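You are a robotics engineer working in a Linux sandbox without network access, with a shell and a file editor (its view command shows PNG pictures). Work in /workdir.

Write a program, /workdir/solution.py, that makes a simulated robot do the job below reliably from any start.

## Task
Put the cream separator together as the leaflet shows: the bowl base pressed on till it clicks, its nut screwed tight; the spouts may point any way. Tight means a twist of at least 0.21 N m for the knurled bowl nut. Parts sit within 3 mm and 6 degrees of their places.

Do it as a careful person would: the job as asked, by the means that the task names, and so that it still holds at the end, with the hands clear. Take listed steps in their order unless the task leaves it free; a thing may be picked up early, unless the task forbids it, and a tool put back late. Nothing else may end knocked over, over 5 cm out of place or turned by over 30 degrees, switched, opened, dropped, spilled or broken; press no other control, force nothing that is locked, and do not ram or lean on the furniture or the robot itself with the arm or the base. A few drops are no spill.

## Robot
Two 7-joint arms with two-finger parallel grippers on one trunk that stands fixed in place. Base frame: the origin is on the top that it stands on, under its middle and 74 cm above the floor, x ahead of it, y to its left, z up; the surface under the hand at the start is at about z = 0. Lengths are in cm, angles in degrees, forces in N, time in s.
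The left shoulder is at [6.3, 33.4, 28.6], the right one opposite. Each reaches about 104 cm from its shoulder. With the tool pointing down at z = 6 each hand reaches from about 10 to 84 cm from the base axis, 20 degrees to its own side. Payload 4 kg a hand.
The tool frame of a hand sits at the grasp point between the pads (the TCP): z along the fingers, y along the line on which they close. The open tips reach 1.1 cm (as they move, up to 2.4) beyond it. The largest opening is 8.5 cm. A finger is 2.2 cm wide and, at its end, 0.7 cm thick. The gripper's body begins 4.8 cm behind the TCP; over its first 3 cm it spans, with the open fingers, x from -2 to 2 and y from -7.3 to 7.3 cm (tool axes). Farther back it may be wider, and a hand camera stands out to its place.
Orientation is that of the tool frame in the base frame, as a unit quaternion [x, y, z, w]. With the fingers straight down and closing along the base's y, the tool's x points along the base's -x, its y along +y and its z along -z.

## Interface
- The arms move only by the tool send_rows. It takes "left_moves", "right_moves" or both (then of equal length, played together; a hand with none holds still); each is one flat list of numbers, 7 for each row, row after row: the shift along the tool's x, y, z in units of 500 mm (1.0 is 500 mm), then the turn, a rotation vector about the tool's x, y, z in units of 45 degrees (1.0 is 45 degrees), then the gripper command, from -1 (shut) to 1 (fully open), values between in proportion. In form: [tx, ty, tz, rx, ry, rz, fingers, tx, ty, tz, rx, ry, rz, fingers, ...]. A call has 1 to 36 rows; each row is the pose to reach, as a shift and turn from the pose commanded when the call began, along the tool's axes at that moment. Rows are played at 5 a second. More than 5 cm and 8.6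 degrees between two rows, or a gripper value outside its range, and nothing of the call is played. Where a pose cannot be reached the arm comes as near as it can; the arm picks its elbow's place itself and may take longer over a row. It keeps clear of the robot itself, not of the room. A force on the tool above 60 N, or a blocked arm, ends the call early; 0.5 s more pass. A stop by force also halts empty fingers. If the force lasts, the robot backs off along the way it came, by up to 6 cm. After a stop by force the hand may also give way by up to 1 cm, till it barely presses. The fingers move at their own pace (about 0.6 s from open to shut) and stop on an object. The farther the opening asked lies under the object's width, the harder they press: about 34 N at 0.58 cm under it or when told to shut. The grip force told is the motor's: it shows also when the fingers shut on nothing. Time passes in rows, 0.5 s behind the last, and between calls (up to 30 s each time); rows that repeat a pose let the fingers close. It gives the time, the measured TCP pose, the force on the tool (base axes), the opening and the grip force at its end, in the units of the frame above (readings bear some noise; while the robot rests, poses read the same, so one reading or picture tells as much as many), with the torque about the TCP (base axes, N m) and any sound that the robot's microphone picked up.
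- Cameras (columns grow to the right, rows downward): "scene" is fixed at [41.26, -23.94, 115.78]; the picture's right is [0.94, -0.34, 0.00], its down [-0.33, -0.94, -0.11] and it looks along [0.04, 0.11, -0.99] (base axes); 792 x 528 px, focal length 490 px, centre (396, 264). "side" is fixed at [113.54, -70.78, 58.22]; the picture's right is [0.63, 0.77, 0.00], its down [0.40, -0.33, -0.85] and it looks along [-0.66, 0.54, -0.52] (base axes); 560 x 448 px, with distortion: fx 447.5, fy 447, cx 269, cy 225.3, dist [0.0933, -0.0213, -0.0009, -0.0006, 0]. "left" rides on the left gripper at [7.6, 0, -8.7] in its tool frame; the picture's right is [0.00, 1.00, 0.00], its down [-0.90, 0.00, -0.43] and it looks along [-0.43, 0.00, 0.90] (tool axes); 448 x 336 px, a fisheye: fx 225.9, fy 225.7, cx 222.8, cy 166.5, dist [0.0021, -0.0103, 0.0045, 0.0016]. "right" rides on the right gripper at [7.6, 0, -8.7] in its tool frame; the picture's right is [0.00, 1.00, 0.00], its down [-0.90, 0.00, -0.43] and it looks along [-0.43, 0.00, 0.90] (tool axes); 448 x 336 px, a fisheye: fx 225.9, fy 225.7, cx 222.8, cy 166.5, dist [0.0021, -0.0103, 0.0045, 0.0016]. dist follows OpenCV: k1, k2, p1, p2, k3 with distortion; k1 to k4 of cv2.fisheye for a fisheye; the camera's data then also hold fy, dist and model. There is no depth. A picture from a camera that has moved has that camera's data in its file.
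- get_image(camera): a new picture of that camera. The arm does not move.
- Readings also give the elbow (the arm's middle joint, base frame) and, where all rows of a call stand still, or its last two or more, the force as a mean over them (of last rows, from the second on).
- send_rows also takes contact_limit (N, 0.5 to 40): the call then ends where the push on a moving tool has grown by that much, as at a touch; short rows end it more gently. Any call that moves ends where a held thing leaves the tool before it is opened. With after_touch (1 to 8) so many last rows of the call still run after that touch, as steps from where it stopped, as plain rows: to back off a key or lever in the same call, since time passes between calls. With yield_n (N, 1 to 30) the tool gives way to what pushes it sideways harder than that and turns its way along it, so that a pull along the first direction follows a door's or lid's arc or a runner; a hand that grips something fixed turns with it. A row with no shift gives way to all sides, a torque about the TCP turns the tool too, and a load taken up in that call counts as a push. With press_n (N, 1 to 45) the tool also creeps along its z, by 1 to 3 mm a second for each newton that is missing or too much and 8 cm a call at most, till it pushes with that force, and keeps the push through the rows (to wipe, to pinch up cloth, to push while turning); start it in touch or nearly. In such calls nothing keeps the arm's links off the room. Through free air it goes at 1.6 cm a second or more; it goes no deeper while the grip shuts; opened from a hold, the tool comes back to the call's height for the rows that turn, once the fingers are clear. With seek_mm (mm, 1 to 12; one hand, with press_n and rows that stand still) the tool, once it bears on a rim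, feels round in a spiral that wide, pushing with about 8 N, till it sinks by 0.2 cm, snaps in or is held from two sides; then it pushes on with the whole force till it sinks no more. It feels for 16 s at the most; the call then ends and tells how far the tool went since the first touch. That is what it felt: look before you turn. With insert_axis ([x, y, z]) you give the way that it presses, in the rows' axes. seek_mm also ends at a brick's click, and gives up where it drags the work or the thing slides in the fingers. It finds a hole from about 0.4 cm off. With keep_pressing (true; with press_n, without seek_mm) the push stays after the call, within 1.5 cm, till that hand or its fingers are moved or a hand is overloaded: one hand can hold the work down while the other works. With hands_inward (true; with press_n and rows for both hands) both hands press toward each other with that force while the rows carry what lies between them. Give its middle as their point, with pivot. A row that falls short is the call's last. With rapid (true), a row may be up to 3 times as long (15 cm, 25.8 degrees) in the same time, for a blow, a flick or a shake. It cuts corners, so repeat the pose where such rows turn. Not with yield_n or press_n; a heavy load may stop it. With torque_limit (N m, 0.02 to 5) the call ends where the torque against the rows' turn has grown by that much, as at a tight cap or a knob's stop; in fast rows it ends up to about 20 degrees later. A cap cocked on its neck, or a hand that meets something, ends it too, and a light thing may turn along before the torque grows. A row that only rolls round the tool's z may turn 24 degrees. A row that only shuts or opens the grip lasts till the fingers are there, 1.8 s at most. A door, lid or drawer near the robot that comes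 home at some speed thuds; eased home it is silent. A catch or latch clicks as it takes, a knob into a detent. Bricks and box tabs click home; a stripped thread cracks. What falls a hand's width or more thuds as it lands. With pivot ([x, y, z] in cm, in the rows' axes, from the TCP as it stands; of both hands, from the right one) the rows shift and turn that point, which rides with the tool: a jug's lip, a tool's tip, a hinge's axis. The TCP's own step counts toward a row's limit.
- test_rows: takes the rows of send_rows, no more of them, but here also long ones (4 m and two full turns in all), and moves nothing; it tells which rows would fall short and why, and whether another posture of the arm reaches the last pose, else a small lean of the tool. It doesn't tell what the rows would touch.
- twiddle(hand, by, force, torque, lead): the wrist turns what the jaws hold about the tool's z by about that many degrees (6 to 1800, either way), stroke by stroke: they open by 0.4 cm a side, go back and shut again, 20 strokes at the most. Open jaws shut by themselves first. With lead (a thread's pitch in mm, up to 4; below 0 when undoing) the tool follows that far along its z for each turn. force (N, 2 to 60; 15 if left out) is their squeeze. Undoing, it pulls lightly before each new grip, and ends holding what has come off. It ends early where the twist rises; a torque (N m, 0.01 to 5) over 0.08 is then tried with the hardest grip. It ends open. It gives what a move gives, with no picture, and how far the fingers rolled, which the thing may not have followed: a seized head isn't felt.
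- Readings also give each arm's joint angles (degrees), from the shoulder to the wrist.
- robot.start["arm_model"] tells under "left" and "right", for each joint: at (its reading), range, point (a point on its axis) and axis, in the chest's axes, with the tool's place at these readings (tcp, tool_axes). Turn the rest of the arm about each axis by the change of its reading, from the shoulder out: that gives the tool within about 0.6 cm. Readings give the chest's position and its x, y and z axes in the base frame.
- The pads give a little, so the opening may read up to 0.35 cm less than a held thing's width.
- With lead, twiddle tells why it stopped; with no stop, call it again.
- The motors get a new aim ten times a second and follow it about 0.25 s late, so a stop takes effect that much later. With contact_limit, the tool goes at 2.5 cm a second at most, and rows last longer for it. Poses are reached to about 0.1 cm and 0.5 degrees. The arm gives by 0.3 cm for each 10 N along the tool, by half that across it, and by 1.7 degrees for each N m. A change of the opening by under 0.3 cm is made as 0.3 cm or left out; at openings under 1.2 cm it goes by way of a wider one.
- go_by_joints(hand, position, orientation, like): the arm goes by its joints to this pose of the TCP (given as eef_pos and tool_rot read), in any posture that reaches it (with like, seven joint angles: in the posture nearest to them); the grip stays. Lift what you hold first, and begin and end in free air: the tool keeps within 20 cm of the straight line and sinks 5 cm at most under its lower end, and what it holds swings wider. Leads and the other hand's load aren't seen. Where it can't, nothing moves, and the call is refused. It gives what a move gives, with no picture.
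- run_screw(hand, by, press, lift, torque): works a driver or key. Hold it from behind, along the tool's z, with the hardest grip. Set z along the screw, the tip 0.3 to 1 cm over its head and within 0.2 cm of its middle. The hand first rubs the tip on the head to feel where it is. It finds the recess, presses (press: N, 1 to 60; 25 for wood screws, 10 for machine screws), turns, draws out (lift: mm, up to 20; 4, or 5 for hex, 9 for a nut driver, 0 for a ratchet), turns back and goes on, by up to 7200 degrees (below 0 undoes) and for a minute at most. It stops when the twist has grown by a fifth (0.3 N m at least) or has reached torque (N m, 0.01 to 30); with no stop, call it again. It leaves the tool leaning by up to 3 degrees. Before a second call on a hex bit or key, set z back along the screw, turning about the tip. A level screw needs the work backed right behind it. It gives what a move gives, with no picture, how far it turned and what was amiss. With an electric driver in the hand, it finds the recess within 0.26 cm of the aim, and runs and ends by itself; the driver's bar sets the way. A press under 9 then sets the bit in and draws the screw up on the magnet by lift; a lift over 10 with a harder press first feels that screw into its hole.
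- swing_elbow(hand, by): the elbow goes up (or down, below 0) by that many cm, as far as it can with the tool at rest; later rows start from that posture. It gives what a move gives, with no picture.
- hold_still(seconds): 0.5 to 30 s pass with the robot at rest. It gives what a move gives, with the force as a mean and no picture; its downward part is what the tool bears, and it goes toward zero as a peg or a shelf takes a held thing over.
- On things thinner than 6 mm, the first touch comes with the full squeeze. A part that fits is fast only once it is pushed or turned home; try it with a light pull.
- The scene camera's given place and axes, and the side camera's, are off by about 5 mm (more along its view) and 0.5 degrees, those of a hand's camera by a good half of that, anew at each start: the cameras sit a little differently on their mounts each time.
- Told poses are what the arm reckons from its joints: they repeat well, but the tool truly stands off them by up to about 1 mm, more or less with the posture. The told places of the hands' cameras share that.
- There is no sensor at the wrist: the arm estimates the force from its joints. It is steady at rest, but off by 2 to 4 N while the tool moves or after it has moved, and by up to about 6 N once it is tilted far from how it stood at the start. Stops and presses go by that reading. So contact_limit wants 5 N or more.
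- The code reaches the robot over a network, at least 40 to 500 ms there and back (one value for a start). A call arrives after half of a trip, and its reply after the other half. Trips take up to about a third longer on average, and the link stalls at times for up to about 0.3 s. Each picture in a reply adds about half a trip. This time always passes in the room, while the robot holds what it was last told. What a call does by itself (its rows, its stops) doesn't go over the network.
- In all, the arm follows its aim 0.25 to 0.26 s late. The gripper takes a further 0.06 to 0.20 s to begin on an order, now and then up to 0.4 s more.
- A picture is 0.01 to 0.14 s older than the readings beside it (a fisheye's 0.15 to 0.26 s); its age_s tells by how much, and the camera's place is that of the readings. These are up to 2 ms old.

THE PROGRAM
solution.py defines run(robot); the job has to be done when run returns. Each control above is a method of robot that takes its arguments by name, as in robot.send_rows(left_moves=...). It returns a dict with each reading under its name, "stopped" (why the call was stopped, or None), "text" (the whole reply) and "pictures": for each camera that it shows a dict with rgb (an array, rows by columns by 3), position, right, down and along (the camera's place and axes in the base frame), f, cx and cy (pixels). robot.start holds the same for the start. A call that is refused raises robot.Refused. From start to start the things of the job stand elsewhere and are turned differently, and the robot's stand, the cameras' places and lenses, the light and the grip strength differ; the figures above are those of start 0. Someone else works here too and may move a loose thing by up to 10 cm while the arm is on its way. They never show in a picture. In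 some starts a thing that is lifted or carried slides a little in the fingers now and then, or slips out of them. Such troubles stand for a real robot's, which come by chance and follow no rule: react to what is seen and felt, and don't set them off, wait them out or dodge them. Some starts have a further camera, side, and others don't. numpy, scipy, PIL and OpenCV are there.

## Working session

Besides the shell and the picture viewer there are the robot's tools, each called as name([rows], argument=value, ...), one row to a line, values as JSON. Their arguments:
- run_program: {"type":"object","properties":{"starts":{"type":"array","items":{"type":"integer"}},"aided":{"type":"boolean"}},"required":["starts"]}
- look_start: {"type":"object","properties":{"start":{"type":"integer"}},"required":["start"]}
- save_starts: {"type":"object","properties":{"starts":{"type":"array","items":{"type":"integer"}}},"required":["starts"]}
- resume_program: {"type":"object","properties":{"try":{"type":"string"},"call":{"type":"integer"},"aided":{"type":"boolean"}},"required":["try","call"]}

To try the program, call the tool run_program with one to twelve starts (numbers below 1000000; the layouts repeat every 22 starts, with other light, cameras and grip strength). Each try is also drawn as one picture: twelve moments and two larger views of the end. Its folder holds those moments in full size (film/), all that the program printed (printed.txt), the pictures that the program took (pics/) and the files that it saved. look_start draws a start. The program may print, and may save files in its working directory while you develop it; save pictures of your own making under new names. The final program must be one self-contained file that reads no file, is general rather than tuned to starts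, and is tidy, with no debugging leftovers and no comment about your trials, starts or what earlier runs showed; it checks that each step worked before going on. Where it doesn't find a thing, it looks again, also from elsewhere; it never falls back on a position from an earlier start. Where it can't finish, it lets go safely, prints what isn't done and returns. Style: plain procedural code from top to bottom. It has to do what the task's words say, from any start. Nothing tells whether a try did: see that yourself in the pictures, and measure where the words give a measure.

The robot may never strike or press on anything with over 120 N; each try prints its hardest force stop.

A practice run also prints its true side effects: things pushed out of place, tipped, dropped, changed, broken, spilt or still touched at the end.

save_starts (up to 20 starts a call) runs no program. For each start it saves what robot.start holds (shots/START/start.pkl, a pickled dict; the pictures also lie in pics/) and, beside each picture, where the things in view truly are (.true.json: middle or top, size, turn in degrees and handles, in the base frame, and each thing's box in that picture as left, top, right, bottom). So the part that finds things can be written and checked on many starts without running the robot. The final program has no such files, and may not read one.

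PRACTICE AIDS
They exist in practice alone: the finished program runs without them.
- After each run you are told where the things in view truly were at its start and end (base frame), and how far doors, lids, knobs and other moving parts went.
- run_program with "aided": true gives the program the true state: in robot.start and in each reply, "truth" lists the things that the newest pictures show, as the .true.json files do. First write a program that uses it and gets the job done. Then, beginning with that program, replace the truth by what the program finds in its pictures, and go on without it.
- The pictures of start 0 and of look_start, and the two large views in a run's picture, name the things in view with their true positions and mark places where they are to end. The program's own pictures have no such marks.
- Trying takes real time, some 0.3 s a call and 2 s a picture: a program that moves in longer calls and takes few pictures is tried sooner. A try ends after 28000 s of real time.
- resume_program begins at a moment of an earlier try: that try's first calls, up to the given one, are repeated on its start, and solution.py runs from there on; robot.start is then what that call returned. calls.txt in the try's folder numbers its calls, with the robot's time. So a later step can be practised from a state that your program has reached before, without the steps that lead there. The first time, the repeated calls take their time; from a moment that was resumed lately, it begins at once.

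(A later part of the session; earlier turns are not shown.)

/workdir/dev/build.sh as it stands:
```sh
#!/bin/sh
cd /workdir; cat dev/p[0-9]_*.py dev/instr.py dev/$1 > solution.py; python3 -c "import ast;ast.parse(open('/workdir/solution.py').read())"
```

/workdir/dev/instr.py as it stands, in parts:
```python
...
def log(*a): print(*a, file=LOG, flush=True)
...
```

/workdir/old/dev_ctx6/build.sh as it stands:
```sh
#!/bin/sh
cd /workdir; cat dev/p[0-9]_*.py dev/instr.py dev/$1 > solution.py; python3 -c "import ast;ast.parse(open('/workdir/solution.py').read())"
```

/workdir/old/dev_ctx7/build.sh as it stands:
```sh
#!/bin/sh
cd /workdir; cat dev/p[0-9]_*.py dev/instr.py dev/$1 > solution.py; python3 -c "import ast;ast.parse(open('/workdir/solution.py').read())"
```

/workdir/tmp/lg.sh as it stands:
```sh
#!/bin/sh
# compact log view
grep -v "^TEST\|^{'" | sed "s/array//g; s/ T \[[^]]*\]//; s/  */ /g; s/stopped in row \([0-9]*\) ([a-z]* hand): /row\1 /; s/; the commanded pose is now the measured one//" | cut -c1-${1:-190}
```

```bash
cd /workdir; cat > dev/plan.py <<'E'
BOWL = ['base','distributor','disc','necked disc','hood','nut']
UPPER = ['skim spout','cream spout','float chamber','float','tank','tap plug']
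PLANS = {130+i: dict(skip=BOWL, drop=UPPER[k:], rows=r) for i, (k, r) in
         enumerate([(0,(1,12)),(0,(1,12)),(0,(4,12)),(1,(1,12)),(1,(4,12)),(2,(1,12)),(2,(4,12)),(3,(1,12)),(3,(4,12)),(4,(4,12))])}
E
sh dev/build.sh e6.py; grep -h "left the tool" runs/0[12]*/log.txt | tmp/lg.sh 260 | sed 's/ J \[[^]]*\]//' | cut -c1-150
```

```text
 #47 t=105.4 r [ 20.39 -30.45 19.43 12.41 -19.6 -0.3 ] F [0.6, 2.3, -1.9] gap 0.0 23.2 ['row4 the held thing left the tool']
 #301 t=537.7 r [ 34.32 -44.58 11.34 -16.1 0.15 -0.21] F [1.1, 0.8, -1.5] gap 0.0 24.2 ['row7 the held thing left the tool']
 #370 t=859.4 l [ 40.97 19.82 20.47 -24.94 -7.84 4.62] F [0.0, 2.1, -0.6] gap 0.0 25.3 ['row4 the held thing left the tool']
 #52 t=123.4 r [ 45.88 -20.75 18.05 17.72 0.3 -0.28] F [0.8, -0.2, 0.8] gap 0.0 29.9 ['row5 the held thing left the tool']
 #243 t=528.1 l [ 33.48 -3.47 6.75 -53.49 -0.26 -0. ] F [-0.8, -0.4, -0.7] gap 0.0 30.1 ['row1 the held thing left the tool']
 #282 t=599.8 l [ 36.62 8.35 11.33 -33.46 0.18 -0.19] F [-0.8, -2.2, 1.5] gap 0.0 30.1 ['row8 the held thing left the tool']
 #458 t=1089.9 l [ 46.87 14.67 11.54 -24.6 0.11 0.02] F [-1.0, 0.3, 0.0] gap 0.0 29.5 ['row1 the held thing left the tool']
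 #142 t=258.6 r [ 47.62 -41.57 12.25 -23.07 -0.09 -0.14] F [-1.1, -1.7, -0.7] gap 0.0 28.9 ['row7 the held thing left the tool']
 #465 t=869.2 r [ 41.45 -24.7 27.51 -4.7 0.22 0.24] F [0.9, -1.3, 0.2] gap 0.0 31.8 ['row12 the held thing left the tool']
 #395 t=911.2 r [32.3 -9.98 18.52 38.54 0.08 0.22] F [0.3, -0.9, -0.4] gap 0.0 25.5 ['row8 the held thing left the tool']
 #252 t=509.9 r [ 37.37 -43.32 13.22 -16.21 0.26 -0.19] F [2.6, 0.0, 0.2] gap 0.0 19.9 ['row9 the held thing left the tool']
 #268 t=531.7 r [ 36.6 -47.13 6.79 -23.65 0.09 0.14] F [2.1, -0.5, -0.1] gap 0.0 30.8 ['row4 the held thing left the tool']
 #73 t=172.6 r [ 46.08 -21.44 23.28 17.02 0.05 -0.47] F [0.4, -1.1, 0.3] gap 0.0 35.5 ['heard: thud', 'row8 the held thing left the tool']
 #399 t=813.5 r [ 24.59 -11.91 22.23 40.35 0.23 0.28] F [1.8, 1.1, -1.4] gap 0.0 26.7 ['heard: thud', 'row10 the held thing left the tool']
 #269 t=489.7 r [ 57.93 -32.53 11.24 5.39 0.2 -0.58] F [1.4, -0.6, -0.4] gap 0.0 30.5 ['row6 the held thing left the tool']
 #424 t=902.3 l [ 10.17 13.25 5.95 -79.18 -7.97 0.1 ] F [-1.2, -1.1, 2.3] gap 0.0 28.7 ['row4 the held thing left the tool']
```

run_program(starts=[130,131,132,133,134,135,136,137,138,139], aided=true)

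```text
start 130: the program ran to its end; ended at 581 s after 324 calls; force stops 0; side effects: sep chamber was dropped, not set down; sep tap was dropped, not set down; sep cream was dropped, not set down; sep tank was dropped, not set down; picture: runs/023_start130/film.png
truly, at the start (base frame, cm): bowl distributor middle [35.8, -52.7, 3.0], turned 109.0 degrees; bowl disc middle [54.3, -67.8, 3.5], turned 90.0 degrees; bowl disc middle [54.3, -60.3, 3.5], turned 90.0 degrees; bowl disc middle [54.3, -52.8, 3.5], turned 90.0 degrees; bowl disc middle [54.3, -45.3, 3.5], turned 90.0 degrees; bowl disc middle [46.7, -67.8, 3.5], turned 90.0 degrees; bowl disc middle [46.7, -60.3, 3.5], turned 90.0 degrees; bowl disc middle [46.7, -52.8, 3.5], turned 90.0 degrees; necked disc middle [26.5, -54.5, 1.7], turned 100.0 degrees; bowl hood middle [30.2, -73.4, 3.9], turned 81.0 degrees; skim milk spout middle [54.3, -18.8, 3.7], turned -97.0 degrees; cream spout middle [51.1, 7.4, 2.4], turned -52.0 degrees; float chamber middle [28.1, -15.7, 1.7], turned 107.0 degrees; milk float middle [51.6, -33.8, 1.2], turned 91.0 degrees; milk tank middle [28.7, 6.3, 3.6], turned 90.0 degrees; tap plug middle [46.7, -45.3, 5.1], turned 90.0 degrees
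truly, at the end (base frame, cm): bowl distributor middle [35.8, -52.7, 3.0], turned 109.0 degrees; bowl disc middle [54.3, -67.8, 3.5], turned 90.0 degrees; bowl disc middle [54.3, -60.3, 3.5], turned 90.0 degrees; bowl disc middle [54.3, -52.8, 3.5], turned 90.0 degrees; bowl disc middle [54.3, -45.3, 3.5], turned 90.0 degrees; bowl disc middle [46.7, -67.8, 3.5], turned 90.0 degrees; bowl disc middle [46.7, -60.3, 3.5], turned 90.0 degrees; bowl disc middle [46.7, -52.8, 3.5], turned 90.0 degrees; necked disc middle [26.5, -54.5, 1.7], turned 100.0 degrees; bowl hood middle [30.2, -73.4, 3.9], turned 81.0 degrees; skim milk spout middle [42.4, -27.3, 9.3], turned 64.0 degrees; cream spout middle [37.9, -30.3, 14.8], turned -177.0 degrees; float chamber middle [41.0, -30.0, 18.3], turned 55.0 degrees; milk float middle [40.9, -30.1, 18.7], turned 98.0 degrees; milk tank middle [41.0, -30.2, 23.0], turned 27.0 degrees; tap plug middle [40.9, -30.2, 24.1], turned 20.0 degrees
Not done, still to be fitted: tank

start 131: the program ran to its end; ended at 391 s after 132 calls; force stops 0; side effects: none; picture: runs/023_start131/film.png
truly, at the start (base frame, cm): bowl distributor middle [35.2, 17.1, 3.0], turned 60.0 degrees; bowl disc middle [54.3, -7.8, 3.5], turned 90.0 degrees; bowl disc middle [54.3, -0.3, 3.5], turned 90.0 degrees; bowl disc middle [54.3, 7.2, 3.5], turned 90.0 degrees; bowl disc middle [54.3, 14.7, 3.5], turned 90.0 degrees; bowl disc middle [46.7, -7.8, 3.5], turned 90.0 degrees; bowl disc middle [46.7, -0.3, 3.5], turned 90.0 degrees; bowl disc middle [46.7, 7.2, 3.5], turned 90.0 degrees; necked disc middle [34.0, -2.7, 1.7], turned 98.0 degrees; bowl hood middle [31.4, -12.9, 3.9], turned 92.0 degrees; skim milk spout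 middle [53.2, 41.2, 3.7], turned -99.0 degrees; cream spout middle [53.4, 65.5, 2.4], turned -75.0 degrees; float chamber middle [34.4, 45.8, 1.7], turned 113.0 degrees; milk float middle [51.7, 25.1, 1.2], turned 66.0 degrees; milk tank middle [28.3, 65.5, 3.6], turned 67.0 degrees; tap plug middle [46.7, 14.7, 5.1], turned 90.0 degrees
truly, at the end (base frame, cm): bowl distributor middle [35.2, 17.1, 3.0], turned 60.0 degrees; bowl disc middle [54.3, -7.8, 3.5], turned 90.0 degrees; bowl disc middle [54.3, -0.3, 3.5], turned 90.0 degrees; bowl disc middle [54.3, 7.2, 3.5], turned 90.0 degrees; bowl disc middle [54.3, 14.7, 3.5], turned 90.0 degrees; bowl disc middle [46.7, -7.8, 3.5], turned 90.0 degrees; bowl disc middle [46.7, -0.3, 3.5], turned 90.0 degrees; bowl disc middle [46.7, 7.2, 3.5], turned 90.0 degrees; necked disc middle [34.0, -2.7, 1.7], turned 98.0 degrees; bowl hood middle [31.4, -12.9, 3.9], turned 92.0 degrees; skim milk spout middle [55.1, 37.2, 4.4], turned -36.0 degrees; cream spout middle [53.4, 65.5, 2.4], turned -75.0 degrees; float chamber middle [34.4, 45.8, 1.7], turned 113.0 degrees; milk float middle [51.7, 25.1, 1.2], turned 66.0 degrees; milk tank middle [28.3, 65.5, 3.6], turned 67.0 degrees; tap plug middle [46.7, 14.7, 5.1], turned 90.0 degrees
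Not done, still to be fitted: skim spout, cream spout, float chamber, float, tank, tap plug

start 132: the program ran to its end; ended at 386 s after 101 calls; force stops 0; side effects: none; picture: runs/023_start132/film.png
truly, at the start (base frame, cm): bowl distributor middle [55.2, -34.8, 3.0], turned 139.0 degrees; bowl disc middle [79.2, -30.7, 3.5], turned 135.0 degrees; bowl disc middle [73.9, -25.4, 3.5], turned 135.0 degrees; bowl disc middle [68.6, -20.1, 3.5], turned 135.0 degrees; bowl disc middle [63.3, -14.8, 3.5], turned 135.0 degrees; bowl disc middle [73.9, -36.1, 3.5], turned 135.0 degrees; bowl disc middle [68.6, -30.8, 3.5], turned 135.0 degrees; bowl disc middle [63.3, -25.5, 3.5], turned 135.0 degrees; necked disc middle [61.1, -40.5, 1.7], turned 148.0 degrees; bowl hood middle [72.5, -48.3, 3.9], turned 142.0 degrees; skim milk spout middle [44.8, 4.3, 3.7], turned -51.0 degrees; cream spout middle [26.9, 21.4, 2.4], turned -48.0 degrees; float chamber middle [25.1, -5.0, 1.7], turned 129.0 degrees; milk float middle [55.6, -10.7, 1.2], turned 139.0 degrees; milk tank middle [13.6, 9.5, 3.6], turned 146.0 degrees; tap plug middle [57.9, -20.2, 5.1], turned 135.0 degrees
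truly, at the end (base frame, cm): bowl distributor middle [55.2, -34.8, 3.0], turned 139.0 degrees; bowl disc middle [79.2, -30.7, 3.5], turned 135.0 degrees; bowl disc middle [73.9, -25.4, 3.5], turned 135.0 degrees; bowl disc middle [68.6, -20.1, 3.5], turned 135.0 degrees; bowl disc middle [63.3, -14.8, 3.5], turned 135.0 degrees; bowl disc middle [73.9, -36.1, 3.5], turned 135.0 degrees; bowl disc middle [68.6, -30.8, 3.5], turned 135.0 degrees; bowl disc middle [63.3, -25.5, 3.5], turned 135.0 degrees; necked disc middle [61.1, -40.5, 1.7], turned 148.0 degrees; bowl hood middle [72.5, -48.3, 3.9], turned 142.0 degrees; skim milk spout middle [39.8, 18.2, 3.6], turned 59.0 degrees; cream spout middle [26.9, 21.4, 2.4], turned -48.0 degrees; float chamber middle [25.1, -5.0, 1.7], turned 129.0 degrees; milk float middle [55.6, -10.7, 1.2], turned 139.0 degrees; milk tank middle [13.6, 9.5, 3.6], turned 146.0 degrees; tap plug middle [57.9, -20.2, 5.1], turned 135.0 degrees
Not done, still to be fitted: skim spout, cream spout, float chamber, float, tank, tap plug

start 133: the program ran to its end; ended at 455 s after 161 calls; force stops 0; side effects: none; picture: runs/023_start133/film.png
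truly, at the start (base frame, cm): bowl distributor middle [38.4, -14.0, 3.0], turned 84.0 degrees; bowl disc middle [54.3, -27.8, 3.5], turned 90.0 degrees; bowl disc middle [54.3, -20.3, 3.5], turned 90.0 degrees; bowl disc middle [54.3, -12.8, 3.5], turned 90.0 degrees; bowl disc middle [54.3, -5.3, 3.5], turned 90.0 degrees; bowl disc middle [46.7, -27.8, 3.5], turned 90.0 degrees; bowl disc middle [46.7, -20.3, 3.5], turned 90.0 degrees; bowl disc middle [46.7, -12.8, 3.5], turned 90.0 degrees; necked disc middle [34.8, -25.3, 1.7], turned 69.0 degrees; bowl hood middle [28.7, -35.3, 3.9], turned 114.0 degrees; skim milk spout middle [54.9, 18.4, 3.7], turned -103.0 degrees; cream spout middle [51.5, 47.0, 2.4], turned -94.0 degrees; float chamber middle [34.4, 26.7, 1.7], turned 60.0 degrees; milk float middle [51.2, 4.0, 1.2], turned 90.0 degrees; milk tank middle [29.2, 46.1, 3.6], turned 95.0 degrees; tap plug middle [46.7, -5.3, 5.1], turned 90.0 degrees
truly, at the end (base frame, cm): bowl distributor middle [38.4, -14.0, 3.0], turned 84.0 degrees; bowl disc middle [54.3, -27.8, 3.5], turned 90.0 degrees; bowl disc middle [54.3, -20.3, 3.5], turned 90.0 degrees; bowl disc middle [54.3, -12.8, 3.5], turned 90.0 degrees; bowl disc middle [54.3, -5.3, 3.5], turned 90.0 degrees; bowl disc middle [46.7, -27.8, 3.5], turned 90.0 degrees; bowl disc middle [46.7, -20.3, 3.5], turned 90.0 degrees; bowl disc middle [46.7, -12.8, 3.5], turned 90.0 degrees; necked disc middle [34.8, -25.3, 1.7], turned 69.0 degrees; bowl hood middle [28.7, -35.3, 3.9], turned 114.0 degrees; skim milk spout middle [38.0, 9.8, 9.3], turned -176.0 degrees; cream spout middle [38.0, 10.0, 14.8], turned 180.0 degrees; float chamber middle [38.8, 29.0, 1.7], turned -7.0 degrees; milk float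 middle [51.2, 4.0, 1.2], turned 90.0 degrees; milk tank middle [29.2, 46.1, 3.6], turned 95.0 degrees; tap plug middle [46.7, -5.3, 5.1], turned 90.0 degrees
Not done, still to be fitted: float chamber, float, tank, tap plug

start 134: the program ran to its end; ended at 442 s after 126 calls; force stops 0; side effects: none; picture: runs/023_start134/film.png
truly, at the start (base frame, cm): bowl distributor middle [30.3, -44.8, 3.0], turned 89.0 degrees; bowl disc middle [49.3, -62.8, 3.5], turned 90.0 degrees; bowl disc middle [49.3, -55.3, 3.5], turned 90.0 degrees; bowl disc middle [49.3, -47.8, 3.5], turned 90.0 degrees; bowl disc middle [49.3, -40.3, 3.5], turned 90.0 degrees; bowl disc middle [41.7, -62.8, 3.5], turned 90.0 degrees; bowl disc middle [41.7, -55.3, 3.5], turned 90.0 degrees; bowl disc middle [41.7, -47.8, 3.5], turned 90.0 degrees; necked disc middle [29.0, -57.0, 1.7], turned 95.0 degrees; bowl hood middle [32.7, -66.0, 3.9], turned 93.0 degrees; skim milk spout middle [49.6, -13.6, 3.7], turned -103.0 degrees; cream spout middle [45.4, 7.6, 2.4], turned -94.0 degrees; float chamber middle [26.3, -12.0, 1.7], turned 106.0 degrees; milk float middle [45.4, -32.5, 1.2], turned 90.0 degrees; milk tank middle [23.0, 12.0, 3.6], turned 83.0 degrees; tap plug middle [41.7, -40.3, 5.1], turned 90.0 degrees
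truly, at the end (base frame, cm): bowl distributor middle [30.3, -44.8, 3.0], turned 89.0 degrees; bowl disc middle [49.3, -62.8, 3.5], turned 90.0 degrees; bowl disc middle [49.3, -55.3, 3.5], turned 90.0 degrees; bowl disc middle [49.3, -47.8, 3.5], turned 90.0 degrees; bowl disc middle [49.3, -40.3, 3.5], turned 90.0 degrees; bowl disc middle [41.7, -62.8, 3.5], turned 90.0 degrees; bowl disc middle [41.7, -55.3, 3.5], turned 90.0 degrees; bowl disc middle [41.7, -47.8, 3.5], turned 90.0 degrees; necked disc middle [29.0, -57.0, 1.7], turned 95.0 degrees; bowl hood middle [32.7, -66.0, 3.9], turned 93.0 degrees; skim milk spout middle [34.5, -27.7, 9.3], turned -119.0 degrees; cream spout middle [56.3, -28.3, 2.6], turned 16.0 degrees; float chamber middle [26.2, -11.9, 1.7], turned 106.0 degrees; milk float middle [45.4, -32.5, 1.2], turned 90.0 degrees; milk tank middle [23.0, 12.0, 3.6], turned 83.0 degrees; tap plug middle [41.7, -40.3, 5.1], turned 90.0 degrees
Not done, still to be fitted: cream spout, float chamber, float, tank, tap plug

start 135: the program ran to its end; ended at 856 s after 306 calls; force stops 0; side effects: none; picture: runs/023_start135/film.png
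truly, at the start (base frame, cm): bowl distributor middle [37.1, -4.6, 3.0], turned 80.0 degrees; bowl disc middle [54.3, -17.8, 3.5], turned 90.0 degrees; bowl disc middle [54.3, -10.3, 3.5], turned 90.0 degrees; bowl disc middle [54.3, -2.8, 3.5], turned 90.0 degrees; bowl disc middle [54.3, 4.7, 3.5], turned 90.0 degrees; bowl disc middle [46.7, -17.8, 3.5], turned 90.0 degrees; bowl disc middle [46.7, -10.3, 3.5], turned 90.0 degrees; bowl disc middle [46.7, -2.8, 3.5], turned 90.0 degrees; necked disc middle [33.7, -12.7, 1.7], turned 93.0 degrees; bowl hood middle [32.1, -25.7, 3.9], turned 58.0 degrees; skim milk spout middle [52.9, 31.0, 3.7], turned -102.0 degrees; cream spout middle [46.4, 56.4, 2.4], turned -67.0 degrees; float chamber middle [31.8, 35.8, 1.7], turned 58.0 degrees; milk float middle [50.8, 13.4, 1.2], turned 83.0 degrees; milk tank middle [26.7, 55.2, 3.6], turned 94.0 degrees; tap plug middle [46.7, 4.7, 5.1], turned 90.0 degrees
truly, at the end (base frame, cm): bowl distributor middle [37.1, -4.6, 3.0], turned 80.0 degrees; bowl disc middle [54.3, -17.8, 3.5], turned 90.0 degrees; bowl disc middle [54.3, -10.3, 3.5], turned 90.0 degrees; bowl disc middle [54.3, -2.8, 3.5], turned 90.0 degrees; bowl disc middle [54.3, 4.7, 3.5], turned 90.0 degrees; bowl disc middle [46.7, -17.8, 3.5], turned 90.0 degrees; bowl disc middle [46.7, -10.3, 3.5], turned 90.0 degrees; bowl disc middle [46.7, -2.8, 3.5], turned 90.0 degrees; necked disc middle [33.7, -12.7, 1.7], turned 93.0 degrees; bowl hood middle [32.1, -25.7, 3.9], turned 58.0 degrees; skim milk spout middle [37.9, 20.0, 9.3], turned 178.0 degrees; cream spout middle [38.0, 20.0, 14.8], turned 178.0 degrees; float chamber middle [41.0, 19.8, 18.3], turned 42.0 degrees; milk float middle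 [58.3, 8.0, 2.2], turned 151.0 degrees; milk tank middle [41.0, 19.7, 23.0], turned 32.0 degrees; tap plug middle [44.1, 11.6, 1.1], turned 112.0 degrees
Not done, still to be fitted: tap plug

start 136: the program ran to its end; ended at 399 s after 139 calls; force stops 0; side effects: none; picture: runs/023_start136/film.png
truly, at the start (base frame, cm): bowl distributor middle [55.6, -35.7, 3.0], turned 123.0 degrees; bowl disc middle [79.2, -30.7, 3.5], turned 135.0 degrees; bowl disc middle [73.9, -25.4, 3.5], turned 135.0 degrees; bowl disc middle [68.6, -20.1, 3.5], turned 135.0 degrees; bowl disc middle [63.3, -14.8, 3.5], turned 135.0 degrees; bowl disc middle [73.9, -36.1, 3.5], turned 135.0 degrees; bowl disc middle [68.6, -30.8, 3.5], turned 135.0 degrees; bowl disc middle [63.3, -25.5, 3.5], turned 135.0 degrees; necked disc middle [62.0, -41.1, 1.7], turned 159.0 degrees; bowl hood middle [76.9, -46.5, 3.9], turned 113.0 degrees; skim milk spout middle [44.9, 2.8, 3.7], turned -45.0 degrees; cream spout middle [30.8, 16.5, 2.4], turned -45.0 degrees; float chamber middle [26.2, -3.8, 1.7], turned 132.0 degrees; milk float middle [53.6, -8.9, 1.2], turned 135.0 degrees; milk tank middle [13.2, 10.4, 3.6], turned 137.0 degrees; tap plug middle [58.0, -20.2, 5.1], turned 135.0 degrees
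truly, at the end (base frame, cm): bowl distributor middle [55.6, -35.7, 3.0], turned 123.0 degrees; bowl disc middle [79.2, -30.7, 3.5], turned 135.0 degrees; bowl disc middle [73.9, -25.4, 3.5], turned 135.0 degrees; bowl disc middle [68.6, -20.1, 3.5], turned 135.0 degrees; bowl disc middle [63.3, -14.8, 3.5], turned 135.0 degrees; bowl disc middle [73.9, -36.1, 3.5], turned 135.0 degrees; bowl disc middle [68.6, -30.8, 3.5], turned 135.0 degrees; bowl disc middle [63.3, -25.5, 3.5], turned 135.0 degrees; necked disc middle [62.0, -41.1, 1.7], turned 159.0 degrees; bowl hood middle [76.9, -46.5, 3.9], turned 113.0 degrees; skim milk spout middle [41.1, -15.7, 9.3], turned -132.0 degrees; cream spout middle [41.2, -15.7, 14.8], turned -132.0 degrees; float chamber middle [14.2, -1.5, 5.5], turned 153.0 degrees; milk float middle [53.6, -8.9, 1.2], turned 135.0 degrees; milk tank middle [13.1, 10.7, 3.6], turned 138.0 degrees; tap plug middle [58.0, -20.2, 5.1], turned 135.0 degrees
Not done, still to be fitted: float chamber, float, tank, tap plug

start 137: the program ran to its end; ended at 991 s after 384 calls; force stops 0; side effects: none; picture: runs/023_start137/film.png
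truly, at the start (base frame, cm): bowl distributor middle [30.8, -55.3, 3.0], turned 100.0 degrees; bowl disc middle [54.3, -67.8, 3.5], turned 90.0 degrees; bowl disc middle [54.3, -60.3, 3.5], turned 90.0 degrees; bowl disc middle [54.3, -52.8, 3.5], turned 90.0 degrees; bowl disc middle [54.3, -45.3, 3.5], turned 90.0 degrees; bowl disc middle [46.7, -67.8, 3.5], turned 90.0 degrees; bowl disc middle [46.7, -60.3, 3.5], turned 90.0 degrees; bowl disc middle [46.7, -52.8, 3.5], turned 90.0 degrees; necked disc middle [32.6, -63.2, 1.7], turned 91.0 degrees; bowl hood middle [35.4, -74.5, 3.9], turned 62.0 degrees; skim milk spout middle [53.2, -17.3, 3.7], turned -98.0 degrees; cream spout middle [55.3, 3.8, 2.4], turned -84.0 degrees; float chamber middle [23.1, -23.9, 1.7], turned 70.0 degrees; milk float middle [52.1, -35.2, 1.2], turned 93.0 degrees; milk tank middle [31.1, 4.3, 3.6], turned 99.0 degrees; tap plug middle [46.7, -45.3, 5.1], turned 90.0 degrees
truly, at the end (base frame, cm): bowl distributor middle [30.8, -55.3, 3.0], turned 100.0 degrees; bowl disc middle [54.3, -67.8, 3.5], turned 90.0 degrees; bowl disc middle [54.3, -60.3, 3.5], turned 90.0 degrees; bowl disc middle [54.3, -52.8, 3.5], turned 90.0 degrees; bowl disc middle [54.3, -45.3, 3.5], turned 90.0 degrees; bowl disc middle [46.7, -67.8, 3.5], turned 90.0 degrees; bowl disc middle [46.7, -60.3, 3.5], turned 90.0 degrees; bowl disc middle [46.7, -52.8, 3.5], turned 90.0 degrees; necked disc middle [32.6, -63.2, 1.7], turned 91.0 degrees; bowl hood middle [35.4, -74.5, 3.9], turned 62.0 degrees; skim milk spout middle [38.2, -31.4, 9.3], turned -156.0 degrees; cream spout middle [38.0, -31.3, 14.8], turned -160.0 degrees; float chamber middle [40.9, -30.3, 18.3], turned -31.0 degrees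; milk float middle [41.0, -30.3, 18.7], turned 121.0 degrees; milk tank middle [40.8, -30.4, 23.0], turned 28.0 degrees; tap plug middle [52.9, -30.5, 1.0], turned 157.0 degrees
Not done, still to be fitted: tank, tap plug

start 138: the program ran to its end; ended at 697 s after 243 calls; force stops 0; side effects: none; picture: runs/023_start138/film.png
truly, at the start (base frame, cm): bowl distributor middle [30.2, -49.6, 3.0], turned 78.0 degrees; bowl disc middle [49.3, -62.8, 3.5], turned 90.0 degrees; bowl disc middle [49.3, -55.3, 3.5], turned 90.0 degrees; bowl disc middle [49.3, -47.8, 3.5], turned 90.0 degrees; bowl disc middle [49.3, -40.3, 3.5], turned 90.0 degrees; bowl disc middle [41.7, -62.8, 3.5], turned 90.0 degrees; bowl disc middle [41.7, -55.3, 3.5], turned 90.0 degrees; bowl disc middle [41.7, -47.8, 3.5], turned 90.0 degrees; necked disc middle [32.4, -59.2, 1.7], turned 99.0 degrees; bowl hood middle [29.3, -67.9, 3.9], turned 96.0 degrees; skim milk spout middle [48.9, -13.3, 3.7], turned -104.0 degrees; cream spout middle [47.9, 11.0, 2.4], turned -86.0 degrees; float chamber middle [22.9, -13.9, 1.7], turned 116.0 degrees; milk float middle [47.1, -30.7, 1.2], turned 82.0 degrees; milk tank middle [30.7, 12.0, 3.6], turned 91.0 degrees; tap plug middle [41.7, -40.3, 5.1], turned 90.0 degrees
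truly, at the end (base frame, cm): bowl distributor middle [30.2, -49.6, 3.0], turned 78.0 degrees; bowl disc middle [49.3, -62.8, 3.5], turned 90.0 degrees; bowl disc middle [49.3, -55.3, 3.5], turned 90.0 degrees; bowl disc middle [49.3, -47.8, 3.5], turned 90.0 degrees; bowl disc middle [49.3, -40.3, 3.5], turned 90.0 degrees; bowl disc middle [41.7, -62.8, 3.5], turned 90.0 degrees; bowl disc middle [41.7, -55.3, 3.5], turned 90.0 degrees; bowl disc middle [41.7, -47.8, 3.5], turned 90.0 degrees; necked disc middle [32.4, -59.2, 1.7], turned 99.0 degrees; bowl hood middle [29.3, -67.9, 3.9], turned 96.0 degrees; skim milk spout middle [35.1, -28.0, 9.3], turned -105.0 degrees; cream spout middle [35.1, -27.9, 14.8], turned -108.0 degrees; float chamber middle [36.0, -25.0, 18.3], turned 84.0 degrees; milk float middle [36.1, -24.9, 18.7], turned 85.0 degrees; milk tank middle [36.1, -25.0, 23.0], turned 38.0 degrees; tap plug middle [37.5, -36.0, 1.1], turned 117.0 degrees
Not done, still to be fitted: tap plug

start 139: the program ran to its end; ended at 613 s after 284 calls; force stops 0; side effects: none; picture: runs/023_start139/film.png
truly, at the start (base frame, cm): bowl distributor middle [33.3, -53.2, 3.0], turned 93.0 degrees; bowl disc middle [54.3, -67.8, 3.5], turned 90.0 degrees; bowl disc middle [54.3, -60.3, 3.5], turned 90.0 degrees; bowl disc middle [54.3, -52.8, 3.5], turned 90.0 degrees; bowl disc middle [54.3, -45.3, 3.5], turned 90.0 degrees; bowl disc middle [46.7, -67.8, 3.5], turned 90.0 degrees; bowl disc middle [46.7, -60.3, 3.5], turned 90.0 degrees; bowl disc middle [46.7, -52.8, 3.5], turned 90.0 degrees; necked disc middle [33.2, -64.2, 1.7], turned 77.0 degrees; bowl hood middle [37.3, -73.6, 3.9], turned 111.0 degrees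; skim milk spout middle [54.5, -18.1, 3.7], turned -94.0 degrees; cream spout middle [53.4, 7.5, 2.4], turned -89.0 degrees; float chamber middle [34.5, -11.4, 1.7], turned 84.0 degrees; milk float middle [52.3, -36.2, 1.2], turned 70.0 degrees; milk tank middle [34.9, 8.0, 3.6], turned 112.0 degrees; tap plug middle [46.7, -45.3, 5.1], turned 90.0 degrees
truly, at the end (base frame, cm): bowl distributor middle [33.3, -53.2, 3.0], turned 93.0 degrees; bowl disc middle [54.3, -67.8, 3.5], turned 90.0 degrees; bowl disc middle [54.3, -60.3, 3.5], turned 90.0 degrees; bowl disc middle [54.3, -52.8, 3.5], turned 90.0 degrees; bowl disc middle [54.3, -45.3, 3.5], turned 90.0 degrees; bowl disc middle [46.7, -67.8, 3.5], turned 90.0 degrees; bowl disc middle [46.7, -60.3, 3.5], turned 90.0 degrees; bowl disc middle [46.7, -52.8, 3.5], turned 90.0 degrees; necked disc middle [33.2, -64.2, 1.7], turned 77.0 degrees; bowl hood middle [37.3, -73.6, 3.9], turned 111.0 degrees; skim milk spout middle [40.0, -32.9, 9.3], turned -108.0 degrees; cream spout middle [39.7, -32.8, 14.8], turned -118.0 degrees; float chamber middle [41.2, -29.9, 18.3], turned 36.0 degrees; milk float middle [41.2, -30.0, 18.7], turned 79.0 degrees; milk tank middle [41.2, -29.9, 23.0], turned 58.0 degrees; tap plug middle [41.2, -30.0, 24.1], turned 161.0 degrees
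Not done, still to be fitted: tank
```

```bash
cd /workdir; for s in 130 131 132 133 134 135 136 137 138 139; do echo "=== $s"; grep -h "FORCED\|^LOST\|^likeliest\|== fit .* [1-9]$\|^seated .* 3 \|hand over\|^touched\|Traceback" runs/023_start$s/log.txt | tmp/lg.sh 128 | awk '{k=$1 $2; if (k==p && $1=="likeliest") next; p=k; print}' | head -${N:-26}; done
```

```text
=== 130
FORCED DROP skim spout row 8
seated skim spout 3 [-0.03 -0.03 -1.41] tilt 7.3 match 0.05
== fit skim spout 1
likeliest skim spout [(([ 37.44, -10.11, 0. ]), ([0., 0., 1.]), 0.87), (([ 37.44, -10.11, 0. ]), ([0., 0., 1.]), 0.87), (([ 37.4
FORCED DROP cream spout row 5
== fit cream spout 1
likeliest cream spout [(([45.97, 4.17, 0.08]), ([-0.01, -0. , 1. ]), 0.89), (([45.97, 4.17, 0.08]), ([-0.01, -0. , 1. ]), 0.89),
FORCED DROP float chamber row 5
== fit float chamber 1
likeliest float chamber [(([ 29.12, -17.4 , 0.05]), ([0.01, 0.01, 1. ]), 0.9), (([ 29.12, -17.4 , 0.05]), ([0.01, 0.01, 1. ]), 0
FORCED DROP float row 1
== fit float 1
likeliest float [(([ 50.73, -34.61, -0.05]), ([ 0.01, -0.02, 1. ]), 0.83), (([ 50.73, -34.61, -0.05]), ([ 0.01, -0.02, 1. ]), 0.
FORCED DROP tank row 9
== fit tank 1
likeliest tank [(([ 35.77, -14.16, 0.19]), ([ 0.01, -0. , 1. ]), 0.84), (([ 35.77, -14.16, 0.19]), ([ 0.01, -0. , 1. ]), 0.84), 
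FORCED DROP tap plug row 4
== fit tap plug 1
likeliest tap plug [(([ 47.25, -45.46, 4.16]), ([ 0.12, 0.89, -0.45]), 0.63), (([ 46.49, -44.92, 22.1 ]), ([-0., 0., 1.]), 0.0),
hand over -45 [ 44.95 -3.46 43. -70.56 -18.45 48.23] [ 45.38 1.67 41.42 34.78 39.35 -113.85] (([-2.72, 0. , 7.43]), ([ 0.44, 0. 
seated tank 3 [-0.06 0.02 -0.65] tilt 3.8 match 0.75
seated tap plug 3 [-0.01 -0.11 -0.12] tilt 0.5 match 0.74
=== 131
FORCED DROP skim spout row 6
seated skim spout 3 [ 0.12 0.01 -1.46] tilt 6.7 match 0.08
== fit skim spout 1
likeliest skim spout [(([50.64, 35.84, 5.53]), ([0.58, 0.81, 0. ]), 0.83), (([53.69, 40.51, -0.29]), ([ 0.03, -0.02, 1. ]), 0.41
== fit skim spout 2
likeliest skim spout [(([50.73, 35.51, 6.29]), ([0.59, 0.8 , 0.12]), 0.0), (([56.18, 41.72, 4.66]), ([-0.64, -0.76, 0.11]), 0.0)
== fit skim spout 3
likeliest skim spout [(([55.08, 41.87, 5.7 ]), ([-0.58, -0.82, 0.01]), 0.82), (([55.05, 41.88, 5.7 ]), ([-0.58, -0.82, 0.01]), 0
== fit skim spout 4
likeliest skim spout [(([55.09, 41.88, 5.76]), ([-0.58, -0.82, 0. ]), 0.82), (([55.08, 41.87, 5.7 ]), ([-0.58, -0.82, 0.01]), 0.
== fit skim spout 5
likeliest skim spout [(([55.07, 41.87, 5.66]), ([-0.58, -0.81, 0.01]), 0.81), (([55.09, 41.88, 5.76]), ([-0.58, -0.82, 0. ]), 0.
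== fit skim spout 6
likeliest skim spout [(([55.03, 41.85, 5.64]), ([-0.58, -0.81, 0.01]), 0.83), (([55.07, 41.87, 5.66]), ([-0.58, -0.81, 0.01]), 0
== fit skim spout 7
likeliest skim spout [(([55.06, 41.85, 5.69]), ([-0.58, -0.82, 0.01]), 0.83), (([55.03, 41.85, 5.64]), ([-0.58, -0.81, 0.01]), 0
LOST skim spout
=== 132
FORCED DROP skim spout row 10
seated skim spout 3 [ 0.03 0.01 -1.44] tilt 8.0 match 0.06
== fit skim spout 1
likeliest skim spout [(([ 43.16, -13.4 , 5.62]), ([0., 0., 1.]), 0.0), (([42.6 , 10.45, 11.72]), ([-0.63, -0.74, -0.26]), 0.0), 
LOST skim spout
=== 133
FORCED DROP cream spout row 6
== fit cream spout 1
likeliest cream spout [(([47.74, 34.38, -0.01]), ([ 0.01, -0. , 1. ]), 0.9), (([47.74, 34.38, -0.01]), ([ 0.01, -0. , 1. ]), 0.9
FORCED DROP float chamber row 10
seated float chamber 3 [ 0.04 0.03 -1.46] tilt 7.0 match 0.21
== fit float chamber 1
likeliest float chamber [(([39.07, 27.95, 0.09]), ([-0.1 , -0.05, 0.99]), 0.45), (([39.39, 27.99, 0.18]), ([0.13, 0.03, 0.99]), 
LOST float chamber
=== 134
FORCED DROP cream spout row 10
seated cream spout 3 [-0.07 0.04 -0.8 ] tilt 5.9 match 0.00
== fit cream spout 1
likeliest cream spout [(([ 37.26, -26.79, 12.91]), ([-0.25, 0.61, 0.75]), 0.1), (([ 36.61, -27.48, 12.8 ]), ([-0.14, 0.77, 0.62]
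LOST cream spout
=== 135
FORCED DROP float chamber row 6
seated float chamber 3 [ 0.02 -0.05 -2.02] tilt 4.0 match 0.21
== fit float chamber 1
likeliest float chamber [(([30.15, 36.06, -0.05]), ([0.01, 0. , 1. ]), 0.81), (([30.15, 36.06, -0.05]), ([0.01, 0. , 1. ]), 0.81
FORCED DROP float row 7
seated float 3 [-0.07 0.02 0.06] tilt 0.3 match 0.00
== fit float 1
likeliest float [(([41.09, 19.98, 17.5 ]), ([0., 0., 1.]), 0.0), (([24.13, 10.41, 0.69]), ([ 0.39, 0.33, -0.86]), 0.0), (([19.77
LOST float
FORCED DROP tank row 10
== fit tank 1
likeliest tank [(([35.01, 35.02, 0.23]), ([-0.01, -0.01, 1. ]), 0.78), (([35.01, 35.02, 0.23]), ([-0.01, -0.01, 1. ]), 0.78), ((
FORCED DROP tap plug row 4
== fit tap plug 1
likeliest tap plug [(([47.76, 12.94, 1.03]), ([-0.93, -0.36, -0.01]), 0.54), (([46.4 , 6.24, 24.17]), ([0., 0., 1.]), 0.0), (([4
== fit tap plug 2
likeliest tap plug [(([47.82, 12.34, 0.2 ]), ([-0.86, -0.26, 0.45]), 0.39), (([47.76, 12.94, 1.03]), ([-0.93, -0.36, -0.01]), 0.
LOST tap plug
seated tank 3 [-0.03 -0.02 -0.19] tilt 0.7 match 0.66
seated tap plug 3 [ 0.01 -0.06 -1.13] tilt 0.8 match 0.29
=== 136
FORCED DROP float chamber row 8
seated float chamber 3 [ 0.07 0.02 -1.74] tilt 4.0 match 0.20
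== fit float chamber 1
likeliest float chamber [(([ 43.34, -13.39, 13.85]), ([-0.01, -0. , 1. ]), 0.29), (([ 43.19, -14.44, 18.05]), ([-0.8 , 0.42, 0.4
LOST float chamber
=== 137
FORCED DROP float row 6
seated float 3 [ 0.04 -0.06 -1.39] tilt 0.4 match 0.00
== fit float 1
likeliest float [(([ 51.11, -36.1 , 0.03]), ([ 0.06, -0. , 1. ]), 0.79), (([ 51.11, -36.1 , 0.03]), ([ 0.07, -0. , 1. ]), 0.79),
FORCED DROP tank row 10
seated tank 3 [-0.06 -0.03 -0.59] tilt 5.6 match 0.24
== fit tank 1
likeliest tank [(([ 38.68, -15.88, 0.27]), ([ 0.02, -0.02, 1. ]), 0.66), (([ 38.71, -15.89, -0.63]), ([ 0. , -0.01, 1. ]), 0.59)
FORCED DROP tap plug row 3
== fit tap plug 1
likeliest tap plug [(([ 46.7 , -45.26, 20.46]), ([0. , 0.01, 1. ]), 0.0), (([ 54.36, -27.12, 1.25]), ([-0.41, -0.89, -0.22]), 0.
== fit tap plug 2
likeliest tap plug [(([ 54.21, -27.09, 1.17]), ([-0.37, -0.93, -0.01]), 0.55), (([ 54.17, -27.22, 0.66]), ([-0.37, -0.92, 0.09])
== fit tap plug 3
likeliest tap plug [(([ 54.22, -27.04, 1.3 ]), ([-0.36, -0.93, -0.04]), 0.55), (([ 54.18, -27.1 , 1.07]), ([-0.37, -0.93, 0.02])
== fit tap plug 4
likeliest tap plug [(([ 54.22, -27.08, 1.17]), ([-0.36, -0.93, -0.03]), 0.56), (([ 52.07, -44.97, 5.33]), ([ 0.49, -0.85, -0.2 ]
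== fit tap plug 5
likeliest tap plug [(([ 54.24, -27.09, 1.05]), ([-0.35, -0.94, 0.02]), 0.55), (([ 53.93, -38.83, 3.52]), ([-0.26, -0.91, -0.33])
== fit tap plug 6
likeliest tap plug [(([ 54.31, -27.06, 1.2 ]), ([-0.36, -0.93, 0. ]), 0.58), (([ 55.46, -49.45, 0.96]), ([-0.04, 0.18, 0.98]), 0
== fit tap plug 7
likeliest tap plug [(([ 54.38, -27.08, 1.01]), ([-0.38, -0.93, 0.04]), 0.54), (([ 50.78, -46.29, 6.05]), ([ 0.64, -0.68, -0.36])
LOST tap plug
seated tank 3 [-0.15 -0.06 -0.26] tilt 1.6 match 0.54
seated tap plug 3 [ 0.04 0. -1.19] tilt 0.5 match 0.19
=== 138
FORCED DROP float row 9
FORCED DROP tank row 8
== fit tank 1
likeliest tank [(([32.21, -2.38, 0.12]), ([0.01, 0.01, 1. ]), 0.83), (([32.21, -2.38, 0.12]), ([0.01, 0.01, 1. ]), 0.83), (([32.
FORCED DROP tap plug row 9
seated tap plug 3 [-0.03 -0.04 -1.33] tilt 1.2 match 0.16
== fit tap plug 1
likeliest tap plug [(([ 49.78, -41.52, 5.42]), ([-0.2 , -0.69, -0.69]), 0.4), (([ 30.7 , -16.03, 31.35]), ([ 0.11, -0.28, -0.95]
== fit tap plug 2
likeliest tap plug [(([ 40.56, -33.74, 1.34]), ([-0.81, -0.59, -0.02]), 0.63), (([ 40.76, -33.68, 6.18]), ([-0.71, -0.52, -0.48]
== fit tap plug 3
likeliest tap plug [(([ 40.48, -33.66, 1.25]), ([-0.79, -0.61, 0. ]), 0.65), (([ 40.36, -33.34, 7.86]), ([-0.6 , -0.53, -0.61]),
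== fit tap plug 4
likeliest tap plug [(([ 40.53, -33.74, 1.12]), ([-0.8 , -0.6 , 0.01]), 0.65), (([ 39.41, -33.6 , 8.89]), ([-0.45, -0.48, -0.75])
== fit tap plug 5
likeliest tap plug [(([ 40.52, -33.69, 1.23]), ([-0.8, -0.6, -0. ]), 0.64), (([ 40.71, -34.43, 7.14]), ([-0.69, -0.39, -0.61]), 
== fit tap plug 6
likeliest tap plug [(([ 40.48, -33.73, 0.93]), ([-0.8 , -0.6 , 0.02]), 0.63), (([ 49.32, -33.98, 3.62]), ([-0.27, -0.87, -0.41])
== fit tap plug 7
likeliest tap plug [(([ 40.51, -33.72, 1.19]), ([-0.8, -0.6, 0. ]), 0.66), (([ 40.48, -33.73, 0.93]), ([-0.8 , -0.6 , 0.02]), 0.
LOST tap plug
seated tank 3 [ 0.06 -0.01 0.07] tilt 1.7 match 0.77
seated tap plug 3 [ 0.03 -0.03 -1.18] tilt 1.1 match 0.20
=== 139
FORCED DROP tank row 7
== fit tank 1
likeliest tank [(([37.18, -9.33, 0.2 ]), ([0. , 0.01, 1. ]), 0.8), (([37.18, -9.33, 0.2 ]), ([0. , 0.01, 1. ]), 0.8), (([37.17, 
FORCED DROP tap plug row 7
== fit tap plug 1
likeliest tap plug [(([ 55.18, -33.98, 1.81]), ([ 0.58, -0.81, -0.03]), 0.54), (([ 59.1 , -39.07, 1.68]), ([-0.07, 0.1 , 0.99]),
touched [ 2.59 1.97 3.52 0.8 0.87 14.59]
== fit tap plug 2
likeliest tap plug [(([ 55.39, -33.83, 1.01]), ([ 0.58, -0.82, 0.04]), 0.61), (([ 48.49, -47.77, 2.21]), ([-0.69, -0.69, -0.21])
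touched [-0.08 -0.03 0.25 0.1 -0.06 -0.11]
hand over 135 [ 44.59 -2.87 43.31 88.58 -1.27 -45.12] [ 45.37 1.69 41.32 34.1 39.58 -113.41] (([-2.72, 0. , 7.43]), ([ 0.44, 0. 
seated tap plug 3 [ 0.04 0.08 -1.01] tilt 0.5 match 0.51
== fit tap plug 3
likeliest tap plug [(([ 40.99, -29.68, 19.75]), ([-0.02, 0.02, 1. ]), 0.56), (([ 40.86, -29.55, 20.57]), ([ 0.22, -0.15, 0.96]),
seated tank 3 [ 0.04 0.04 -0.32] tilt 5.1 match 0.69
seated tap plug 3 [0.24 0.06 0.02] tilt 0.4 match 0.75
```

```bash
cd /workdir; python3 - <<'E'
import glob,re,collections
carries=collections.Counter(); lost=collections.Counter(); slides=collections.defaultdict(list)
for f in sorted(glob.glob('runs/0*/log.txt')):
    L=open(f).read().split('\n'); kind=None; forced=any('FORCED' in l for l in L)
    if not any(l.startswith('gripped') for l in L): continue
    for i,l in enumerate(L):
        if l.startswith('== fit'): kind=' '.join(l.split()[2:-1])
        if l.startswith('gripped'): carries[kind]+=1; g=i
        if 'left the tool' in l and not L[i-1].startswith('FORCED'):
            lost[kind]+=1; print(f[5:-8],kind,re.sub(r'\s+',' ',l)[:75], l[l.rindex('['):][:70], '| call after grip', sum(x.startswith('  #') for x in L[g:i+1]))
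        if l.startswith('hold') and not forced:
            n=[float(x) for x in re.findall(r'-?\d+\.\d*',l[l.index('shift'):])]
            if n[2]>.3 and n[4]>.45: slides[kind].append(n[2])
for k in carries: print(k,carries[k],'lost',lost[k],'slides',slides[k])
E
```

```text
Traceback (most recent call last):
  File "<stdin>", line 12, in <module>
ValueError: substring not found
```

```bash
cd /workdir; for s in 130:skim 135:float\ chamber; do awk "/== fit ${s#*:}/{p=1} p" runs/023_start${s%%:*}/log.txt | tmp/lg.sh 200 | sed 's/ J \[[^]]*\]//' | sed -n 10,26p; echo; done
```

```text
spot skim spout [ 54.66 -15.78 0. ] [(([ 54.67, -15.79, 0. ]), 0.75)]
pipe skim spout 1 -96.00000000000004 0.57621956 -96.00000000000004
 #46 t=138.2 r [ 52.85 -10.63 10.57 19.81 0.23 -0.04] F [-0.7, -0.7, -0.4] gap 1.95 0.1 
 #47 t=139.7 r [ 52.82 -10.66 9.11 19.81 0.11 -0.02] F [-0.5, 0.4, 1.1] gap 1.95 0.0 
 #48 t=142.0 r [ 52.88 -10.66 7.82 19.81 0.11 -0.02] F [-0.3, -0.2, 0.8] gap 1.95 0.1 
 #49 t=143.4 r [ 52.88 -10.65 7.83 19.81 0.23 -0.04] F [0.0, -0.3, 1.5] gap 0.43 37.2 
 true in tool skim milk spout [-1.35 8.18 4.13] tilt 0 [54.4, -18.8, 3.7]
gripped skim spout [ 54.67 -15.79 0. ] [ 54.77 -15.81 0. ] [0. 0. 1.] 0.76 gap 0.43
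 #51 t=145.0 r [ 52.84 -10.72 10.32 19.81 0.27 0.19] F [-1.3, -0.2, -3.4] gap 0.43 37.6 
FORCED DROP skim spout row 8
 #53 t=149.5 r [ 46.6 -26.12 18.32 -56.87 0.21 -0.15] F [0.5, 1.2, -0.5] gap 0.0 32.5 
 #54 t=150.9 r [ 46.6 -26.13 18.32 -56.87 0.05 -0.1 ] F [0.5, 1.3, -0.5] gap 1.27 0.1 
 #55 t=151.9 r [ 46.55 -26.1 21.35 -56.87 0.16 -0.05] F [-0.4, 0.1, -3.0] gap 1.27 0.1 
 #56 t=152.7 r [ 46.56 -26.11 21.31 -56.87 0.05 -0.1 ] F [-0.4, 0.1, -3.0] gap 1.27 0.1 
seated skim spout 1 [-0.1 0.03 -1.75] tilt 4.7 match 0.05
 #58 t=155.8 r [ 30.01 -31.22 20.93 5.62 0.23 -0.01] F [-0.2, 0.2, -0.7] gap 8.53 0.0 
 #60 t=157.7 r [ 41.3 -23.12 20.99 5.62 0.11 -0.01] F [-0.8, -0.6, -0.6] gap 8.53 0.0 

 #94 t=239.3 l [32.3 30.52 3.59 5.5 -0. 0. ] F [0.6, 0.5, 0.8] gap 2.0 0.1 
 #95 t=240.8 l [32.31 30.52 3.6 5.5 -0. 0. ] F [0.9, 0.6, 0.7] gap 0.48 25.9 
 true in tool float chamber [-0.1 -5.31 1.9 ] tilt 0 [31.7, 35.8, 1.7]
gripped float chamber [31.78 35.84 0. ] [31.74 35.89 0. ] [0. 0. 1.] 0.87 gap 0.48
 #97 t=243.1 l [32.33 30.43 6.06 5.5 0.11 -0.12] F [1.8, 0.1, -1.8] gap 0.48 25.6 
FORCED DROP float chamber row 6
 #99 t=247.8 l [ 37.83 17.98 23.98 -15.29 -0.13 0.1 ] F [0.4, 0.8, 0.8] gap 0.0 22.8 
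 #100 t=249.5 l [ 37.83 17.98 23.98 -15.29 -0.13 0.1 ] F [0.4, 0.7, 0.8] gap 1.28 0.0 
 #101 t=250.7 l [ 37.88 18.05 26.99 -15.29 -0.13 0.1 ] F [1.1, -0.7, -0.9] gap 1.28 0.0 
 #102 t=251.8 l [ 37.88 18.05 27. -15.29 -0.13 0.1 ] F [1.2, -0.5, -0.8] gap 1.28 0.0 
seated float chamber 1 [-0.02 0.01 -1.9 ] tilt 4.0 match 0.21
 #104 t=254.4 l [ 30.78 23.94 28.03 -20.73 0.38 -0.16] F [1.8, -0.9, 0.1] gap 8.48 0.1 
 #106 t=257.0 l [ 44.54 26.13 28.02 -20.87 0.25 -0.07] F [0.2, 0.5, -0.8] gap 8.48 0.0 
 #108 t=259.4 l [ 39.57 13.1 28. -20.73 -0.27 0.18] F [1.0, 0.3, 0.3] gap 8.48 0.0 
seated float chamber 3 [ 0.02 -0.05 -2.02] tilt 4.0 match 0.21
== fit float chamber 1
 #110 t=263.6 l [ 30.81 23.86 19.97 -20.73 -0.27 0.18] F [1.7, 0.4, 1.2] gap 8.48 0.1 
```

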